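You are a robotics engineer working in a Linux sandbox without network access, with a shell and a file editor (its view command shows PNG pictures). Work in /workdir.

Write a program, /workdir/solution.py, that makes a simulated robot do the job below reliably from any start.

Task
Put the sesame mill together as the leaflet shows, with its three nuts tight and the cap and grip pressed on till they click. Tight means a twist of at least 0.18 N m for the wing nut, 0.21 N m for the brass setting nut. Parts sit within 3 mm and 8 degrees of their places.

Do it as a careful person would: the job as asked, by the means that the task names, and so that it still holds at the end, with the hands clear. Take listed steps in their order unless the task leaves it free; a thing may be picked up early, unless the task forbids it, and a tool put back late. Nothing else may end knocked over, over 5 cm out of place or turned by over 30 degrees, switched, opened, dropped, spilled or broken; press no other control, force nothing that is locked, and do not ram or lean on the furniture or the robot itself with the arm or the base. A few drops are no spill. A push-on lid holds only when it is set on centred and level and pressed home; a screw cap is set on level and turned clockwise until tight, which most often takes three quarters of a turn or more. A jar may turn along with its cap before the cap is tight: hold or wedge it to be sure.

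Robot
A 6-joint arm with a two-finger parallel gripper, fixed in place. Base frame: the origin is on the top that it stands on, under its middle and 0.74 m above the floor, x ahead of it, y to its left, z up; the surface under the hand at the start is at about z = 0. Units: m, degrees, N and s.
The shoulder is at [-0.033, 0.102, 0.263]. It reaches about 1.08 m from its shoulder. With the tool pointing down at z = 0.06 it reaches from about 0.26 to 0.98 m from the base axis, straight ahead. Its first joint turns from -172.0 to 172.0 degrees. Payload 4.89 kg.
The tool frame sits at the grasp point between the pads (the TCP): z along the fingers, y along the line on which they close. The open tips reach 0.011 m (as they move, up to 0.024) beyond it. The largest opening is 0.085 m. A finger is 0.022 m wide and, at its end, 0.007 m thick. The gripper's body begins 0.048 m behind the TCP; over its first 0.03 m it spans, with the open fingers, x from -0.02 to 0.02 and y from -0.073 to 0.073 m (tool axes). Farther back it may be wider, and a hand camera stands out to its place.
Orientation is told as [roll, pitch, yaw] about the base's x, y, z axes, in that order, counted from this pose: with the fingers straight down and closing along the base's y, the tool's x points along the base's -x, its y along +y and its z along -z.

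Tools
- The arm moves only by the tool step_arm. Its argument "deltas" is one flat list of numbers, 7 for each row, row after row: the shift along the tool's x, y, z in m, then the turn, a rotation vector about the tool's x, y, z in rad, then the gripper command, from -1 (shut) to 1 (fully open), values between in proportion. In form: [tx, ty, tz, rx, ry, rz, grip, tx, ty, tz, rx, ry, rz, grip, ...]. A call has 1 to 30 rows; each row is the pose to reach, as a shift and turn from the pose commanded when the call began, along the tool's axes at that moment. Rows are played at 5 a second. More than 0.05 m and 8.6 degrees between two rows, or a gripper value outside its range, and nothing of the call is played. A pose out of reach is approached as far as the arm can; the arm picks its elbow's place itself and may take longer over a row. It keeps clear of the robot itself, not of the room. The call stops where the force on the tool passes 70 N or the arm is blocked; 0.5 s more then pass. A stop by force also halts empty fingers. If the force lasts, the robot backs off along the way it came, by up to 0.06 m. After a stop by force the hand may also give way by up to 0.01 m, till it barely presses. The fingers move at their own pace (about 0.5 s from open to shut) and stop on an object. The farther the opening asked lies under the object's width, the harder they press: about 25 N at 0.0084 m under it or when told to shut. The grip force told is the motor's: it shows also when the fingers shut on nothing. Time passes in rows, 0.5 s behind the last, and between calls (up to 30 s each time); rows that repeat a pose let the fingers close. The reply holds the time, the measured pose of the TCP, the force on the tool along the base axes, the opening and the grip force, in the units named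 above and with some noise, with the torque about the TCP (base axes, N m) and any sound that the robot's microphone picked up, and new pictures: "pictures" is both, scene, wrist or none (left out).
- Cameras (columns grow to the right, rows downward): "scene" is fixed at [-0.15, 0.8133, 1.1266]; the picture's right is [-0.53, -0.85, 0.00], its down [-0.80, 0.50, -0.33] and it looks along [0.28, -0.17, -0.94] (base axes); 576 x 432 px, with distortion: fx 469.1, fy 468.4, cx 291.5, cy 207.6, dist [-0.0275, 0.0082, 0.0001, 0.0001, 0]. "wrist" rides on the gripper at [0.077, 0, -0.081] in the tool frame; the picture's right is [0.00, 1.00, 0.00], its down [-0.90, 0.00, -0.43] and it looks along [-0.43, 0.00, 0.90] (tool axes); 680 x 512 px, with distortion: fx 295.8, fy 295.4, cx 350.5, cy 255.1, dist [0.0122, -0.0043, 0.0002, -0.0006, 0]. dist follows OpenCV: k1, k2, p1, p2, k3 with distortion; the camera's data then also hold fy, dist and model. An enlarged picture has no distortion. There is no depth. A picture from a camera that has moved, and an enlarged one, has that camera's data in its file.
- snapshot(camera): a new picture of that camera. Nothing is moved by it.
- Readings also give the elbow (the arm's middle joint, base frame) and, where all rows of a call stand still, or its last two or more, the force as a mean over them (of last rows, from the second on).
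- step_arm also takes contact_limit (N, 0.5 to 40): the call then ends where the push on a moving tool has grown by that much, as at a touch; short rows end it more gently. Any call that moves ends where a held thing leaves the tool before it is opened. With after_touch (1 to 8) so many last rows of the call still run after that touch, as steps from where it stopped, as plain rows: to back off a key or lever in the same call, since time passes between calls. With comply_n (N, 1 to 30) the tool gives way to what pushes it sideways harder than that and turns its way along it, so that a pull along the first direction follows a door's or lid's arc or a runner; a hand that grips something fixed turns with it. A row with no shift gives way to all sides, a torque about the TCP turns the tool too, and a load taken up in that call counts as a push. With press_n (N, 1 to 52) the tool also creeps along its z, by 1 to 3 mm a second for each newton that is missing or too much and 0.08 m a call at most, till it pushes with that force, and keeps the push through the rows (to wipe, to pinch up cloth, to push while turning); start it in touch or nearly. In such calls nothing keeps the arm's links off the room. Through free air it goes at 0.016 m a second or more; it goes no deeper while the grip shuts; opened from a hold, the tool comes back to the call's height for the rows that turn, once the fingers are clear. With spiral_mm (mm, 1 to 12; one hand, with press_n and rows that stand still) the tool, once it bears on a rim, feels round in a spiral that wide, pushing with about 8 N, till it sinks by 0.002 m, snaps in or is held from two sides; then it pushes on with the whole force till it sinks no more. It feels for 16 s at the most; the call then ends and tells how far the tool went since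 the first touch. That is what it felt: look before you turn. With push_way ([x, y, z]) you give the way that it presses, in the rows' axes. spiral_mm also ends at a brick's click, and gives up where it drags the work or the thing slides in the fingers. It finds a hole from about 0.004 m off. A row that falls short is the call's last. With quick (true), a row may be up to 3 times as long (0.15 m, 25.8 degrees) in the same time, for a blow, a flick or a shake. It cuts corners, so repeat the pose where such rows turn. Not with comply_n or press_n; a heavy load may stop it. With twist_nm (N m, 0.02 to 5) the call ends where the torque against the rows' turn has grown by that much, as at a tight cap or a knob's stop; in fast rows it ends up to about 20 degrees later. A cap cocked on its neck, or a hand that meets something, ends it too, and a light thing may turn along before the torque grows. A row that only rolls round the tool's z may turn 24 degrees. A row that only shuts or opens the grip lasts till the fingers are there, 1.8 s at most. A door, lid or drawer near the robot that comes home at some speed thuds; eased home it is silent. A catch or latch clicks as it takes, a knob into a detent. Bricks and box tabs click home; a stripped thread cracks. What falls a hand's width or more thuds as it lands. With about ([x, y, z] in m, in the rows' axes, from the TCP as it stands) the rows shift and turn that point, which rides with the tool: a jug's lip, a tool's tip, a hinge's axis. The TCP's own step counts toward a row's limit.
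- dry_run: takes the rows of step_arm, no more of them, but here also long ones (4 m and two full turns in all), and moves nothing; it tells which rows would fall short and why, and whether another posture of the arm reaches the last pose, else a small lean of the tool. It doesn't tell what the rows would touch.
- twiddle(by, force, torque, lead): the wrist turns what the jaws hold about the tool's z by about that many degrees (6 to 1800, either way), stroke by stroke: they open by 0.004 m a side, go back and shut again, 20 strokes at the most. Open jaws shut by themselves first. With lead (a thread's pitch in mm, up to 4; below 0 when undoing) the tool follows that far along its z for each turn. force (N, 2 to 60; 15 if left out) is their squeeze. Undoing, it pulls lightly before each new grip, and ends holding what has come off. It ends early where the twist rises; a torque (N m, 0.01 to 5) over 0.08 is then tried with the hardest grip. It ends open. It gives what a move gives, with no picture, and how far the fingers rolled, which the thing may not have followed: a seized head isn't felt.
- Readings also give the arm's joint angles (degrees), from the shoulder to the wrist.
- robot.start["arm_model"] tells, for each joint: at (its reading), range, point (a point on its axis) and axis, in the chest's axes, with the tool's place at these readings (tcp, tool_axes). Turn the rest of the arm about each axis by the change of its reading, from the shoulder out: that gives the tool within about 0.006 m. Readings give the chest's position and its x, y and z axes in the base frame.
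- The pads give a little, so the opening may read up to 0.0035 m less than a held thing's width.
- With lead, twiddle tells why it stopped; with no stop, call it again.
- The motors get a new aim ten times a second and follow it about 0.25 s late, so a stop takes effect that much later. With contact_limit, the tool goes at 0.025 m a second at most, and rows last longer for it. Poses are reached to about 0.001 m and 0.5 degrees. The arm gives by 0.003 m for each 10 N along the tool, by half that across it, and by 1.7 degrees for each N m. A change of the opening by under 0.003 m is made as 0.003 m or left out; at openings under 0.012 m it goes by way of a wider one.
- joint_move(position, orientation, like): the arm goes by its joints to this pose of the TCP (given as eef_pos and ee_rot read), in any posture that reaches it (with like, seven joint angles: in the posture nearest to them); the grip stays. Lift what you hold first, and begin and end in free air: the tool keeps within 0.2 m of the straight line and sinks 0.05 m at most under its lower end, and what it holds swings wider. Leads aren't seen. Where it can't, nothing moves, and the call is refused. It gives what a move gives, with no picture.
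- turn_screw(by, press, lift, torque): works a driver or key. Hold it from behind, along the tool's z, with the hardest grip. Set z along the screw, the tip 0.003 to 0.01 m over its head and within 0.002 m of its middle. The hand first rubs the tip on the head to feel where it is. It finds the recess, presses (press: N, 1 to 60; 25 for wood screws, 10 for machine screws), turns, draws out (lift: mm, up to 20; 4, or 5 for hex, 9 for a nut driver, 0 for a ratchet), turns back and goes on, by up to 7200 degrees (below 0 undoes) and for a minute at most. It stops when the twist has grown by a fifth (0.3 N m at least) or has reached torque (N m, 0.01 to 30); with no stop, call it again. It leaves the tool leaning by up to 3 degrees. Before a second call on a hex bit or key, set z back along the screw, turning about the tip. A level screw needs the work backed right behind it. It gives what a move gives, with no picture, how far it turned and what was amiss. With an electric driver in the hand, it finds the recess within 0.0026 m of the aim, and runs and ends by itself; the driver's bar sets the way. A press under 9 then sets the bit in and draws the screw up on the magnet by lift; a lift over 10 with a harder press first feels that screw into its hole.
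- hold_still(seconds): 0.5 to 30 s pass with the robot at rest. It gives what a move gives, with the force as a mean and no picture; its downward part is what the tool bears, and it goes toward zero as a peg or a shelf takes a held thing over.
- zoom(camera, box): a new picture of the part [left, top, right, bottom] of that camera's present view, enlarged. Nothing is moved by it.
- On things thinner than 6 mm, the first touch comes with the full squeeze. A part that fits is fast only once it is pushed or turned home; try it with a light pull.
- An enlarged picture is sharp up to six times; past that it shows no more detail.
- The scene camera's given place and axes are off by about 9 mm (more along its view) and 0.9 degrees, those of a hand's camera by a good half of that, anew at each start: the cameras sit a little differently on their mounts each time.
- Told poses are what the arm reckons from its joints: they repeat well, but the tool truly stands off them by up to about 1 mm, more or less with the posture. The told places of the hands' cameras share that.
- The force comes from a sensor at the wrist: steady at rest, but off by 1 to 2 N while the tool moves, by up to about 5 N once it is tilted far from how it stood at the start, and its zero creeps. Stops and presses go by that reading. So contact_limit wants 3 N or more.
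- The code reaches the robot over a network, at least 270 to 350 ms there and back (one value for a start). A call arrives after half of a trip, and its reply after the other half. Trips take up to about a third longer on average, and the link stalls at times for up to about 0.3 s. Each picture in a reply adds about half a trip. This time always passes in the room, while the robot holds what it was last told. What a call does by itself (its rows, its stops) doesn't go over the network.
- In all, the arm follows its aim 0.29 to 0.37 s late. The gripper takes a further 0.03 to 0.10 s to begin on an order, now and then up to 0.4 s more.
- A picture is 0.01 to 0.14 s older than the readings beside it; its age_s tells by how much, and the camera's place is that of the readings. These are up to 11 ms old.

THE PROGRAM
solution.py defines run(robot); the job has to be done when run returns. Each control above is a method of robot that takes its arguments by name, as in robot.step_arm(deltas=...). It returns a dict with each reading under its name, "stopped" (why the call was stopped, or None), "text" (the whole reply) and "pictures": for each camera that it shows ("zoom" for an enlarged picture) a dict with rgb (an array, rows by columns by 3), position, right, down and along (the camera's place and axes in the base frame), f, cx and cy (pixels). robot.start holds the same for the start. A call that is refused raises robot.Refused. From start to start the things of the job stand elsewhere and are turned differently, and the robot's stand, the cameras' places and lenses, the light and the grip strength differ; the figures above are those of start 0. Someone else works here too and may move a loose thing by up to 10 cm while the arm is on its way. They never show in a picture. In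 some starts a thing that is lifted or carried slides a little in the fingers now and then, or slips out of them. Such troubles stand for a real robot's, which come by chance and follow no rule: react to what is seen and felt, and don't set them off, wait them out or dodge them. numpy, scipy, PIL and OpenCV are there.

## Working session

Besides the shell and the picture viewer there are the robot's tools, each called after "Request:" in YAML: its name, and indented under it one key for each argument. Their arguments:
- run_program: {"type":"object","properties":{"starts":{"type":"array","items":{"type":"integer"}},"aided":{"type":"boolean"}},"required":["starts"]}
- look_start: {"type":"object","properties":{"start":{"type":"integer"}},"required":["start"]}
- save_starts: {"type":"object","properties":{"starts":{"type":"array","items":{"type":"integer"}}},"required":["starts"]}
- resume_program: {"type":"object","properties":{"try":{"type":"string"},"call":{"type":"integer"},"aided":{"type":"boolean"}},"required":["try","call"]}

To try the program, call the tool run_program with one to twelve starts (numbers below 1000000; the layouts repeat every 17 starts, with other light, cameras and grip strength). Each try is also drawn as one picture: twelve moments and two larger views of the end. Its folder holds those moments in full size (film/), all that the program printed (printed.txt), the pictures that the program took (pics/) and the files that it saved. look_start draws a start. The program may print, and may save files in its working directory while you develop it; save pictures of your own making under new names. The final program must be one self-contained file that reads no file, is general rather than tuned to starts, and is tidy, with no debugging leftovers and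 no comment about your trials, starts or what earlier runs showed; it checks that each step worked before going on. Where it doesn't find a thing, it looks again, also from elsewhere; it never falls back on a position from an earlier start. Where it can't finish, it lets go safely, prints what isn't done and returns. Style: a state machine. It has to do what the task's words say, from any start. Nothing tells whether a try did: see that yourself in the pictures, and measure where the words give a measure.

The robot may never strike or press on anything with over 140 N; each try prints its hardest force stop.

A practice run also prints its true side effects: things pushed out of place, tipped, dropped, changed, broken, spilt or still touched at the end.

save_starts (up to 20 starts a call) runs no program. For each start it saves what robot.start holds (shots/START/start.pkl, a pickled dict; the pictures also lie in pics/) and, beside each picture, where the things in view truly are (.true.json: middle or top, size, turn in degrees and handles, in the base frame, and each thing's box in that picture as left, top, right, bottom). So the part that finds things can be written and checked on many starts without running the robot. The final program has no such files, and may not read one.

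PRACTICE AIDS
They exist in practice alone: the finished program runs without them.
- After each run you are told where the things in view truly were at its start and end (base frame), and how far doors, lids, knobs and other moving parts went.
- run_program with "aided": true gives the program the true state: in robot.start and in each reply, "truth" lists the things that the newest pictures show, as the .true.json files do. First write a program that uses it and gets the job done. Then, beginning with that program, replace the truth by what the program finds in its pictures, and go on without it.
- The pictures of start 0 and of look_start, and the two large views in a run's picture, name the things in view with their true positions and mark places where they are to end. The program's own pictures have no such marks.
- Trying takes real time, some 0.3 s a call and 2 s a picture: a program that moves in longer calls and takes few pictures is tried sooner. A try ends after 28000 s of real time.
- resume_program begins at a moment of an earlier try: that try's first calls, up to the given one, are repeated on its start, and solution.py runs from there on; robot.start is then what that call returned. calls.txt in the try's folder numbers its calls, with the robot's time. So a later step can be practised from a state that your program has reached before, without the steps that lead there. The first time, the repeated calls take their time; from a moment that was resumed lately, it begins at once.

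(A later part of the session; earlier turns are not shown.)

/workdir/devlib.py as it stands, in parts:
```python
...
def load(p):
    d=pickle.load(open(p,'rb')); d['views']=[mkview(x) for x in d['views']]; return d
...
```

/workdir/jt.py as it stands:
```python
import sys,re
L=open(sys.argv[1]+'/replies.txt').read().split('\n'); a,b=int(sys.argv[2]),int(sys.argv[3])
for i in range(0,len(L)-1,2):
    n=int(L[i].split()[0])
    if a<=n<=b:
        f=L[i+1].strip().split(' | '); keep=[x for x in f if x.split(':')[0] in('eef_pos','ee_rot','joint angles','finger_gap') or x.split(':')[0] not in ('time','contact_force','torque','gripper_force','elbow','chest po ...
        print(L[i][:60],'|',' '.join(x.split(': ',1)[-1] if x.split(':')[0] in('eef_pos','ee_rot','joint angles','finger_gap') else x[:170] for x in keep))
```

```bash
cd /workdir; python3 jt.py runs/027_start1 42 51 | cut -c1-330; python3 jt.py runs/027_start7 45 50| cut -c1-330; python3 jt.py runs/027_start4 688 692| cut -c1-330; python3 - <<'E'
import pickle
d=pickle.load(open('shots/0/start.pkl','rb'))
for j in d['arm_model']['joints'] if 'joints' in d['arm_model'] else d['arm_model'].items(): print(j)
print({k:v for k,v in d['arm_model'].items() if k!='joints'})
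E
```

```text
42 step_arm {'deltas': 4} | [0.2123, 0.7979, 0.053] [-44.9, 0.1, 60.1] 0.0032 [81.0, 73.6, 0.0, 35.0, 88.9, 131.2, 28.3] joints allow a turn about the tool's z of: [140.0, -200.0]
43 dry_run {'deltas': 8} | every row is in reach
44 step_arm {'deltas': 17} | [0.1855, 0.709, 0.2495] [-16.5, 56.2, 136.9] 0.0032 [84.8, 48.6, 0.0, 59.3, 81.6, 143.5, -47.5] joints allow a turn about the tool's z of: [220.0, -120.0]
45 step_arm {'deltas': 16} | [0.1885, 0.7733, 0.1132] [64.1, 31.9, -123.9] 0.0032 [86.6, 69.6, 0.0, 43.1, 77.9, 153.2, -107.4] joints allow a turn about the tool's z of: [280.0, -60.0]
46 step_arm {'deltas': 7, 'contact_limit': 5} | [0.1886, 0.7733, 0.0871] [64.1, 31.9, -123.9] 0.0032 [86.6, 71.6, 0.0, 43.0, 79.8, 153.2, -107.4] joints allow a turn about the tool's z of: [280.0, -60.0]
47 step_arm {'deltas': 2} | [0.1886, 0.7732, 0.0871] [64.1, 31.9, -123.9] 0.0159 [86.6, 71.6, 0.0, 43.0, 79.8, 153.2, -107.4] joints allow a turn about the tool's z of: [280.0, -60.0]
48 step_arm {'deltas': 3} | [0.1864, 0.7898, 0.1021] [64.1, 31.8, -123.9] 0.0159 [86.8, 73.8, 0.0, 35.9, 74.6, 153.0, -107.1] joints allow a turn about the tool's z of: [280.0, -60.0]
49 step_arm {'deltas': 1} | [0.1859, 0.7903, 0.12] [64.1, 31.8, -123.9] 0.0159 [86.8, 72.5, 0.0, 35.8, 73.2, 153.0, -107.1] joints allow a turn about the tool's z of: [280.0, -60.0]
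50 step_arm {'deltas': 18} | [0.1766, 0.7014, 0.0424] [77.5, 55.3, -104.7] 0.0041 [89.1, 67.4, 0.0, 75.7, 117.1, 172.1, -98.0] joints allow a turn about the tool's z of: [130.0, -20.0] stops so far: 1, the hardest at 262 N stopped in row 3: the force on the tool passed its limit at 262 N (the readings are from after the stop); t
51 hold_still {'seconds': 0.5} | [0.1786, 0.7012, 0.0381] [73.2, 54.2, -108.6] 0.0035 [88.8, 67.1, 0.0, 76.5, 123.7, 169.6, -104.3] stops so far: 1, the hardest at 262 N
45 step_arm {'deltas': 16} | [0.2191, 0.8021, 0.1135] [64.3, 31.8, -123.8] 0.0031 [84.7, 75.0, 0.0, 32.5, 75.5, 154.3, -110.8] joints allow a turn about the tool's z of: [280.0, -60.0]
46 step_arm {'deltas': 7, 'contact_limit': 5} | [0.2191, 0.8022, 0.0876] [64.3, 31.8, -123.8] 0.0031 [84.7, 77.0, 0.0, 32.2, 77.3, 154.3, -110.8] joints allow a turn about the tool's z of: [280.0, -60.0]
47 step_arm {'deltas': 2} | [0.2191, 0.8022, 0.0876] [64.3, 31.8, -123.8] 0.016 [84.7, 77.0, 0.0, 32.2, 77.3, 154.3, -110.8] joints allow a turn about the tool's z of: [280.0, -60.0]
48 step_arm {'deltas': 3} | [0.2164, 0.8195, 0.102] [64.3, 31.7, -123.8] 0.016 [85.0, 80.9, 0.0, 21.8, 70.2, 154.1, -110.3] joints allow a turn about the tool's z of: [280.0, -60.0]
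49 step_arm {'deltas': 1} | [0.214, 0.8096, 0.1201] [64.3, 31.8, -123.8] 0.016 [85.1, 76.4, 0.0, 28.4, 72.3, 154.1, -110.1] joints allow a turn about the tool's z of: [280.0, -60.0]
50 step_arm {'deltas': 19} | [0.2481, 0.8134, 0.0781] [74.2, 47.8, -114.9] 0.0468 [84.0, 79.9, 0.0, 34.5, 80.7, 167.3, -96.9] joints allow a turn about the tool's z of: [150.0, -60.0] stops so far: 1, the hardest at 410 N stopped in row 1: the force on the tool passed its limit at 410 N (the readings are from after the stop); th
688 step_arm {'deltas': 10, 'contact_limit': 7} | [0.2561, 0.3849, 0.0258] [-0.1, 0.2, 0.1] 0.0263 [44.8, 26.9, 0.0, 135.4, 162.2, 89.9, 44.8] joints allow a turn about the tool's z of: [130.0, -220.0]
689 step_arm {'deltas': 2} | [0.2561, 0.3849, 0.0259] [0.0, 0.2, 0.1] 0.0157 [44.8, 26.9, 0.0, 135.5, 162.2, 89.9, 44.8] joints allow a turn about the tool's z of: [130.0, -220.0]
690 step_arm {'deltas': 4} | [0.2563, 0.3847, 0.0416] [0.0, 0.2, 0.1] 0.0157 [44.8, 24.1, 0.0, 135.3, 159.3, 89.9, 44.8] joints allow a turn about the tool's z of: [130.0, -220.0]
691 dry_run {'deltas': 7} | every row is in reach
692 step_arm {'deltas': 27} | [0.1787, 0.3079, 0.073] [-1.1, 71.3, -61.0] 0.0157 [-6.2, 31.2, 0.0, 156.0, 127.0, 40.2, 24.0] joints allow a turn about the tool's z of: [150.0, -200.0] stops so far: 1, the hardest at 77 N stopped in row 27: the force on the tool passed its limit at 77 N (the readings are from after the stop); the
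('at', [42.23, -12.11, 0.0, 119.33, 107.24, 89.99, 42.09])
('range', [[-170.0, 170.0], [-95.0, 112.0], [0.0, 0.0], [2.0, 164.0], [-66.0, 273.0], [-170.0, 170.0], [-175.0, 175.0]])
('point', [[0.06, 0.0, 0.0], [-0.0327, 0.1022, 0.0], [-0.0327, 0.1022, 0.0], [-0.0107, -0.0547, 0.4156], [0.2665, 0.1969, 0.2995], [0.1812, 0.291, 0.2995], [0.2552, 0.3582, 0.1996]])
('axis', [[0.0, 0.0, 1.0], [-0.6721, 0.7405, 0.0], [0.0, 0.0, 0.0], [-0.6721, 0.7405, 0.0], [0.6721, -0.7405, 0.0], [-0.7405, -0.6721, -0.0004], [0.0002, 0.0004, -1.0]])
('slides', [False, False, False, False, False, False, False])
('tcp', [0.2553, 0.3583, 0.0575])
('tool_axes', [[-1.0, -0.0025, -0.0002], [-0.0024, 1.0, 0.0004], [0.0002, 0.0004, -1.0]])
{'at': [42.23, -12.11, 0.0, 119.33, 107.24, 89.99, 42.09], 'range': [[-170.0, 170.0], [-95.0, 112.0], [0.0, 0.0], [2.0, 164.0], [-66.0, 273.0], [-170.0, 170.0], [-175.0, 175.0]], 'point': [[0.06, 0.0, 0.0], [-0.0327, 0.1022, 0.0], [-0.0327, 0.1022, 0.0], [-0.0107, -0.0547, 0.4156], [0.2665, 0.1969, 0.2995], [0.1812, 0.291, 0.2995], [0.2552, 0.3582, 0.1996]], 'axis': [[0.0, 0.0, 1.0], [-0.6721, 0.7405, 0.0], [0.0, 0.0, 0.0], [-0.6721, 0.7405, 0.0], [0.6721, -0.7405, 0.0], [-0.7405, -0.6721, -0.0004], [0.0002, 0.0004, -1.0]], 'slides': [False, False, False, False, False, False, False], 'tcp': [0.2553, 0.3583, 0.0575], 'tool_axes': [[-1.0, -0.0025, -0.0002], [-0.0024, 1.0, 0.0004], [0.0002, 0.0004, -1.0]]}
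```

```bash
cd /workdir && ls && wc -l src/* && cat build.sh && cat src/a_geom.py
```

```text
__pycache__
ba.py
build.sh
cal.py
core.py
dev_base.py
dev_drop.py
dev_probe.py
dev_reach.py
dev_survey.py
dev_turn.py
dev_x.py
dev_y.py
devlib.py
fit0.py
jt.py
lib0.py
mont.py
pics
rect.py
rep.py
runs
sheet.py
shots
solution.py
src
src_025
src_026
src_old1
start0
stats.py
sub.py
t1.py
t10.py
t11.py
t12.py
t13.py
t14.py
t15.py
t16.py
t17.py
t18.py
t19.py
t2.py
t20.py
t21.py
t3.py
t4.py
t5.py
t6.py
t7.py
t8.py
t9.py
tmp
  408 src/a_geom.py
  305 src/b_vision.py
  224 src/c_arm.py
  265 src/d_scene.py
  181 src/e_parts.py
  194 src/f_hand.py
  109 src/g_fit.py
  222 src/h_job.py
 1908 total
#!/bin/bash
# usage: build.sh [extra dev files]
cd /workdir; cat src/[a-h]_*.py > core.py; cat core.py "$@" > solution.py; python3 -m py_compile solution.py
"""Puts the sesame mill together as its leaflet shows.

Lengths are in mm and angles in degrees. A pose is a 4 x 4 matrix in the robot's base frame.
"""
from functools import cached_property, lru_cache
from itertools import product
from typing import NamedTuple

import cv2
import numpy as np
from scipy.optimize import least_squares
from scipy.spatial.distance import cdist
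from scipy.spatial.transform import Rotation

# ---------------------------------------------------------------- poses

UP = np.array([0.0, 0.0, 1.0])
FINGERS_DOWN = np.diag([-1.0, 1.0, -1.0, 1.0])


def shift(x=0.0, y=0.0, z=0.0):
    pose = np.eye(4)
    pose[:3, 3] = x, y, z
    return pose


def turn(x=0.0, y=0.0, z=0.0):
    """The pose turned by this rotation vector."""
    pose = np.eye(4)
    pose[:3, :3] = cv2.Rodrigues(np.radians([x, y, z], dtype=float))[0]
    return pose


def upright(x, y, z=0.0, yaw=0.0):
    return shift(x, y, z) @ turn(z=yaw)


def raised(pose, height):
    return shift(z=height) @ pose


def turned_about(point, *vector):
    return shift(*point) @ turn(*vector) @ shift(*np.negative(point))


def inverse(pose):
    back = np.eye(4)
    back[:3, :3] = pose[:3, :3].T
    back[:3, 3] = -pose[:3, :3].T @ pose[:3, 3]
    return back


def carry(pose, points):
    return np.asarray(points, float) @ pose[:3, :3].T + pose[:3, 3]


def turn_vector(pose):
    return np.degrees(Rotation.from_matrix(pose[:3, :3]).as_rotvec())


def yaw_of(pose):
    return np.degrees(np.arctan2(pose[1, 0], pose[0, 0]))


def tilt_of(pose):
    return np.degrees(np.arccos(np.clip(pose[2, 2], -1, 1)))


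def wrap(angle, period=360.0):
    return (angle + period / 2) % period - period / 2


def heading(angle):
    return np.array([np.cos(np.radians(angle)), np.sin(np.radians(angle)), 0.0])


def bearing(vector):
    return np.degrees(np.arctan2(vector[1], vector[0]))


def length(vector):
    return np.linalg.norm(vector, axis=-1)


def apart(one, other):
    """Level distance between two poses."""
    return length(one[:2, 3] - other[:2, 3])


# ---------------------------------------------------------------- shapes

def oblong(x0, x1, y0, y1):
    return [(x0, y0), (x1, y0), (x1, y1), (x0, y1)]


def hexagon(across_flats):
    return [tuple(heading(30 + 60 * k)[:2] * across_flats / np.sqrt(3)) for k in range(6)]


class Shape:
    """A thing's solid, and the edges that show in a picture of it, in its own frame (z up from its foot).

    period is the turn about z after which it looks the same; 0 for a round thing.
    """

    def __init__(self, pitch, period=0):
        self.pitch, self.period = pitch, period
        self.points, self.tangents = np.zeros((0, 3)), np.zeros((0, 3))
        self.lathes, self.blocks, self.walls = [], [], []

    def _add(self, points, tangents):
        self.points, self.tangents = np.vstack([self.points, points]), np.vstack([self.tangents, tangents])
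        return self

    def ring(self, radius, z, at=(0, 0), span=(0, 360)):
        count = max(int(np.radians(span[1] - span[0]) * radius / self.pitch), int((span[1] - span[0]) / 30), 2)
        angle = np.radians(span[0] + (np.arange(count) + 0.5) * (span[1] - span[0]) / count)
        cos, sin = np.cos(angle), np.sin(angle)
        return self._add(np.c_[at[0] + radius * cos, at[1] + radius * sin, z + 0 * cos], np.c_[-sin, cos, 0 * cos])

    def line(self, start, end, weight=1):
        start, span = np.array(start, float), np.subtract(end, start)
        count = max(round(weight * length(span) / self.pitch), 2)
        along = (np.arange(count)[:, None] + 0.5) / count
        return self._add(start + span * along, np.tile(span / length(span), (count, 1)))

    def outline(self, corners, z):
        for start, end in zip(corners, corners[1:] + corners[:1]):
            self.line((*start, z), (*end, z))
        return self

    def lathe(self, profile, at=(0, 0), bore=0.0, silhouette=True):
        """A turned solid; profile lists (radius, z) from the foot up, bore is a radius or such a list."""
        radii, heights = np.array(profile, float).T
        bores = np.array([(bore, 0)] if np.isscalar(bore) else bore, float).T
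        self.lathes.append((np.array(at, float), radii, heights, bores))
        for (r0, z0), (r1, z1) in zip(profile, profile[1:]):
            if silhouette and z1 - z0 > 1:
                count = max(round((z1 - z0) / self.pitch), 2)
                for part in (np.arange(count) + 0.5) / count:
                    self.walls.append((*at, r0 + (r1 - r0) * part, z0 + (z1 - z0) * part, (r1 - r0) / (z1 - z0)))
        return self

    def block(self, x0, x1, y0, y1, z0, z1):
        self.blocks.append((np.array([x0 + x1, y0 + y1, z0 + z1]) / 2, np.abs([x1 - x0, y1 - y0, z1 - z0]) / 2))
        return self

    def contains(self, points, skin=0.0):
        """Which points lie in the solid, at least skin under its surface."""
        inside = np.zeros(points.shape[:-1], bool)
        z = points[..., 2]
        for at, radii, heights, bores in self.lathes:
            radius = np.hypot(points[..., 0] - at[0], points[..., 1] - at[1])
            bore = np.interp(z, bores[1], bores[0])
            inside |= ((z > heights[0] + skin) & (z < heights[-1] - skin)
                       & (radius < np.interp(z, heights, radii) - skin) & ((radius > bore + skin) | (bore == 0)))
        for middle, half in self.blocks:
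            inside |= (np.abs(points - middle) < half - skin).all(-1)
        return inside

    def edges(self, eye):
        """Points and directions of the fixed edges, and of the round walls' outlines as seen from eye."""
        if not self.walls:
            return self.points, self.tangents
        x, y, radius, z, slope = np.array(self.walls).T
        cos = (radius + slope * (eye[2] - z)) / np.maximum(np.hypot(eye[0] - x, eye[1] - y), 1e-6)
        shown = np.abs(cos) < 0.95
        points, tangents = [self.points], [self.tangents]
        for side in (-1, 1):
            angle = np.arctan2(eye[1] - y, eye[0] - x) + side * np.arccos(np.clip(cos, -1, 1))
            points.append(np.c_[x + radius * np.cos(angle), y + radius * np.sin(angle), z][shown])
            tangents.append(np.c_[slope * np.cos(angle), slope * np.sin(angle), np.ones_like(z)][shown])
        return np.vstack(points), np.vstack(tangents)

    def from_above(self, pose):
        """The edges that show from straight above in this pose and run about level, in the pose's outer frame."""
        up = pose[2, :3]
        points, tangents = self.edges(1e5 * up + 1)
        covered = self.contains(points[:, None] + np.arange(1, 70)[:, None] * up, 0.45).any(1)
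        shown = ~covered & (np.abs(tangents @ up) < 0.6 * length(tangents)) & (carry(pose, points)[:, 2] > 2)
        level = tangents[shown] @ pose[:3, :3].T * (1, 1, 0)
        return carry(pose, points[shown]), level / length(level)[:, None]

    @cached_property
    def whole(self):
        """The same shape, with those edges too that tell which way up it lies."""
        whole = Shape(self.pitch, self.period)
        whole.blocks = self.blocks
        for at, radii, heights, bores in self.lathes:
            whole.lathe(list(zip(radii, heights)), at, bores.T)
            for radius, z in ((radii[0], heights[0]), (radii[-1], heights[-1])):
                whole.ring(radius - 0.2, z, at)
                if np.interp(z, bores[1], bores[0]):
                    whole.ring(np.interp(z, bores[1], bores[0]) + 0.4, z, at)
        new = cdist(whole.points, self.points).min(1) > max(self.pitch, 3 if self.period else 0)
        whole.points, whole.tangents = whole.points[new], whole.tangents[new]
        return whole._add(self.points, self.tangents)

    @cached_property
    def bounds(self):
        corners = [middle + side * half for middle, half in self.blocks for side in (-1, 1)]
        for at, radii, heights, _ in self.lathes:
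            corners += [(*(at - radii.max()), heights[0]), (*(at + radii.max()), heights[-1])]
        return np.min(corners, 0), np.max(corners, 0)

    @property
    def middle(self):
        return np.mean(self.bounds, 0)

    @cached_property
    def cloud(self):
        """Points all over the surface, for measuring clearances."""
        points = []
        for at, radii, heights, _ in self.lathes:
            for z in np.linspace(heights[0], heights[-1], int((heights[-1] - heights[0]) / 6) + 2):
                radius = np.interp(z, heights, radii)
                angles = np.linspace(0, 360, max(int(1.3 * radius), 8), endpoint=False)
                points += [heading(angle) * radius + (*at, z) for angle in angles]
        for middle, half in self.blocks:
            axes = [np.linspace(-size, size, int(size / 3) + 2) for size in half]
            grid = np.stack(np.meshgrid(*axes), -1).reshape(-1, 3)
            points += list(grid[(np.abs(grid) > half - 1e-6).any(1)] + middle)
        return np.array(points)

    @cached_property
    def corners(self):
        """The eight corners of each block."""
        return np.array([middle + half * list(product((-1, 1), repeat=3)) for middle, half in self.blocks])

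    @cached_property
    def body(self):
        """Points inside the solid."""
        axes = [np.linspace(low, high, 19) for low, high in zip(*self.bounds)]
        grid = np.stack(np.meshgrid(*axes), -1).reshape(-1, 3)
        return grid[self.contains(grid, 1.0)]

    def distance(self, points):
        """Least distance from the points to the blocks of this shape; below 0 inside one."""
        least = np.inf
        for middle, half in self.blocks:
            out = np.abs(points - middle) - half
            least = np.min(length(np.maximum(out, 0)) + np.minimum(out.max(1), 0), initial=least)
        return least


# The mill's frame lies on the table under the axle; the drawer goes in along +x.
PLATE_TOP, DECK_TOP, STUD_TOP, AXLE_TOP = 8.0, 54.0, 90.0, 168.5
DECK_SIDE, STUD_OFFSET, CRANK_THROW = 82.0, 64.0, 72.0


def mill_shape():
    shape = Shape(3.0, 360)
    shape.block(-49.5, 58, -66, 66, 46, DECK_TOP).block(-33.5, 42, -DECK_SIDE, DECK_SIDE, 46, DECK_TOP)
    shape.block(-124, 64, -60, 60, 0, PLATE_TOP)
    shape.lathe([(4, DECK_TOP), (4, AXLE_TOP)], silhouette=False).ring(3.1, AXLE_TOP)
    shape.line((-49.3, -64, 53.6), (-49.3, 64, 53.6)).line((57.8, -64, 53.6), (57.8, 64, 53.6))
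    shape.line((-123.8, -58, 7.7), (-123.8, 58, 7.7))
    for side in (-1, 1):
        shape.block(-48, 56, 27 * side, 42 * side, PLATE_TOP, 46)
        for x in (-33.5, 42):
            shape.lathe([(16, 46), (16, DECK_TOP)], at=(x, 66 * side), silhouette=False)
        shape.lathe([(3, DECK_TOP), (3, STUD_TOP)], at=(0, STUD_OFFSET * side), silhouette=False)
        shape.ring(4.75, 53.4, at=(0, 19 * side)).ring(2.2, STUD_TOP, at=(0, STUD_OFFSET * side))
        shape.line((-32, 81.9 * side, 53.6), (40, 81.9 * side, 53.6))
        shape.line((-118, 59.8 * side, 7.7), (-55, 59.8 * side, 7.7))
    return shape


def ring_shape(radius, bore, height, pitch=1.2):
    shape = Shape(pitch).lathe([(radius, 0), (radius, height)], bore=bore)
    return shape.ring(radius - 0.2, height - 0.1).ring(bore + 0.5, height - 0.2).ring(radius - 0.1, 0.1)


def drawer_shape():
    """Its frame lies under the middle of the box, with the handle toward -x."""
    shape = Shape(2.5, 360).block(-48, 48, -26, 26, 0, 4).block(-72, -48, -7, 7, 10, 31)
    for side in (-1, 1):
        shape.block(-48, 48, 22 * side, 26 * side, 0, 34).block(44 * side, 48 * side, -26, 26, 0, 34)
        shape.line((-45, 25.6 * side, 33.4), (45, 25.6 * side, 33.4))
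        shape.line((-41, 22.2 * side, 33.4), (41, 22.2 * side, 33.4))
        shape.line((47.6 * side, -23, 33.4), (47.6 * side, 23, 33.4))
        shape.line((44.2 * side, -19, 33.4), (44.2 * side, 19, 33.4))
        shape.line((-70, 6.7 * side, 30.5), (-50, 6.7 * side, 30.5), weight=3)
        shape.line((-46, 25.8 * side, 0.3), (46, 25.8 * side, 0.3))
    shape.line((-71.6, -5, 30.5), (-71.6, 5, 30.5), weight=3)
    for side in (-1, 1):
        shape.whole.line((47.6 * side, -23, 0.3), (47.6 * side, 23, 0.3))
        shape.whole.line((-70, 6.7 * side, 10.5), (-50, 6.7 * side, 10.5))
        for x, y, low, high in ((-71.6, 6.7, 12, 29), (-47.6, 25.6, 2, 32), (47.6, 25.6, 2, 32)):
            shape.whole.line((x, y * side, low), (x, y * side, high))
    return shape


def disc_shape():
    """Its flats face along y."""
    shape = Shape(1.8, 180).lathe([(25, 0), (25, 11.8)], bore=8.7, silhouette=False).ring(8.9, 11.8)
    for side in (-1, 1):
        shape.block(20 * side, 26 * side, -10, 10, 0, 11.8)
        shape.ring(27.8, 11.8, span=(90 + 90 * side - 60, 90 + 90 * side + 60))
        shape.line((-12, 24.9 * side, 11.8), (12, 24.9 * side, 11.8))
        for angle in (54, 126):
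            shape.line(heading(angle) * 11 * side + 11.8 * UP, heading(angle) * 26 * side + 11.8 * UP)
    shape.whole = Shape(1.8, 180).lathe([(27.8, 0), (27.8, 11.8)], bore=8.7)
    shape.whole._add(np.vstack([shape.points, shape.points * (1, 1, 0)]), np.vstack([shape.tangents] * 2))
    for angle in (-36, -18, 0, 18, 36, 144, 162, 180, 198, 216):
        shape.whole.line(heading(angle) * 14 + 11.8 * UP, heading(angle) * 24 + 11.8 * UP)
    return shape


def runner_shape():
    """Two flats of its hexagon face along x."""
    shape = Shape(1.6, 60).lathe([(28, 0), (28, 12)]).lathe([(10, 12), (10, 54)])
    shape.lathe([(7, 54), (7, 67)], bore=4.4, silhouette=False)
    shape.ring(27.8, 11.9).ring(9.8, 53.9).ring(4.7, 66.9).outline(hexagon(13.7), 66.9)
    for k in range(6):
        shape.ring(3.7, 11.9, at=heading(60 * k)[:2] * 15)
    return shape


def housing_shape():
    """Its ears lie along x."""
    shape = Shape(2.5, 180).lathe([(35, 0), (35, 31)], bore=[(30, 26), (18, 26.1)])
    shape.lathe([(22, 31), (22, 44)], bore=18).ring(21.8, 43.9).ring(18.2, 43.9).ring(34.8, 30.8)
    for side in (-1, 1):
        shape.block(35 * side, 75 * side, -11, 11, 0, 8).ring(3.8, 7.8, at=(STUD_OFFSET * side, 0))
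        shape.line((74.8 * side, -5, 7.8), (74.8 * side, 5, 7.8))
        for edge in (-10.8, 10.8):
            shape.line((37 * side, edge, 7.8), (68 * side, edge, 7.8))
    for side, edge in product((-1, 1), (-10.8, 10.8)):
        shape.whole.line((37 * side, edge, 0.2), (68 * side, edge, 0.2))
    return shape


def wing_nut_shape():
    """Its wings lie along x."""
    shape = Shape(0.9, 180).lathe([(7, 0), (7, 11)], bore=3.3).ring(6.8, 11).ring(3.9, 11)
    for side in (-1, 1):
        shape.block(6 * side, 12 * side, -1.7, 1.7, 3, 11).block(11 * side, 17 * side, -1.7, 1.7, 9, 19)
        shape.outline(oblong(11.4 * side, 16.2 * side, -1.5, 1.5), 19)
        for edge in (-1.6, 1.6):
            shape.line((7.2 * side, edge, 11.6), (11.2 * side, edge, 18.6))
    rim = [(7, 1.4), (11.8, 3), (16.9, 12), (15.8, 18.8)]
    for side, edge, ((x0, z0), (x1, z1)) in product((-1, 1), (-1.6, 1.6), zip(rim, rim[1:])):
        shape.whole.line((x0 * side, edge, z0), (x1 * side, edge, z1))
    return shape


def hopper_shape():
    shape = Shape(3.0).lathe([(25.5, 0), (25.5, 12), (45, 32)], bore=[(22.7, 12), (42, 32)], silhouette=False)
    return shape.ring(45, 32).ring(42, 32).ring(22.7, 12)


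def crank_shape():
    """Its frame lies under the hub, with the arm along +x."""
    end = (CRANK_THROW, 0)
    shape = Shape(1.6, 360).lathe([(14, 0), (14, 12)], bore=8).block(13, 63, -7, 7, 2, 10)
    shape.lathe([(10.5, 0), (10.5, 12)], at=end).lathe([(3.8, 12), (3.8, 24)], at=end, silhouette=False)
    shape.ring(13.8, 11.9).ring(10.3, 11.9, at=end).outline(hexagon(15.3), 11.9)
    shape.line((15, -6.6, 9.6), (61, -6.6, 9.6)).line((15, 6.6, 9.6), (61, 6.6, 9.6))
    for side in (-1, 1):
        shape.whole.line((15, 6.6 * side, 2.2), (61, 6.6 * side, 2.2))
        shape.whole.line((CRANK_THROW + 3.8 * side, 0, 13), (CRANK_THROW + 3.8 * side, 0, 23), weight=3)
    return shape


def cap_shape():
    shape = Shape(1.0).lathe([(8, 0), (8, 10), (7.2, 13.5), (4, 16)], bore=[(4.2, 9), (0, 9.1)])
    return shape.ring(4, 16).ring(7.9, 10).ring(7.9, 0.1)


def grip_shape():
    shape = Shape(1.5).lathe([(10.5, 0), (10.5, 13), (13.4, 23), (13.4, 28), (9.6, 35)], bore=[(4.2, 13), (0, 13.1)])
    shape.ring(9.6, 35).ring(13.4, 25).ring(10.4, 0.1).whole.ring(10.4, 13)
    return shape


def setting_nut_shape():
    shape = Shape(1.8).lathe([(9, 0), (9, 4)], silhouette=False).lathe([(15.9, 4), (15.9, 14)], bore=4.4)
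    return shape.ring(15.7, 13.9).ring(4.9, 13.8).ring(15.8, 4.1)


MILL = mill_shape()
SHAPES = {
    'drawer': drawer_shape(), 'bush': ring_shape(8, 4.3, 13), 'disc': disc_shape(), 'runner': runner_shape(),
    'housing': housing_shape(), 'spacer': ring_shape(8, 3.3, 12), 'wing nut': wing_nut_shape(),
    'hopper': hopper_shape(), 'crank': crank_shape(), 'collar': ring_shape(11, 4.4, 8),
    'nut': setting_nut_shape(), 'cap': cap_shape(), 'grip': grip_shape()}


def tip_reach(gap):
    """How far the fingertips stand beyond the TCP at this opening."""
    return np.sqrt(57.15 ** 2 - (gap / 2 - 6) ** 2) - 32.85


@lru_cache(maxsize=64)
def hand_shape(gap, whole=True):
    """The fingers at this opening in the tool frame; whole adds the body, the camera and the wrist."""
    shape, tip, half = Shape(3.0), tip_reach(gap), gap / 2
    for side in (-1, 1):
        shape.block(-11, 11, half * side, (half + 7.5) * side, tip - 38, tip)
        shape.block(-11, 11, half * side, (half + 14) * side, tip - 38, tip - 12)
        shape.block(-19, 19, half * side, (half + 31) * side, tip - 62, tip - 36)
        shape.block(-19, 19, 8 * side, (48 + gap / 3.4) * side, -52, -38)
        shape.block(-20, 20, 0, (62.5 + gap / 8.1) * side, -100, -48)
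    if whole:
        shape.block(-38, 38, -38, 38, -150, -78).block(-62, 60, -22, 22, -150, -100)
        shape.block(55, 100, -24, 24, -125, -80).block(-55, 55, -55, 55, -300, -150)
    return shape
```

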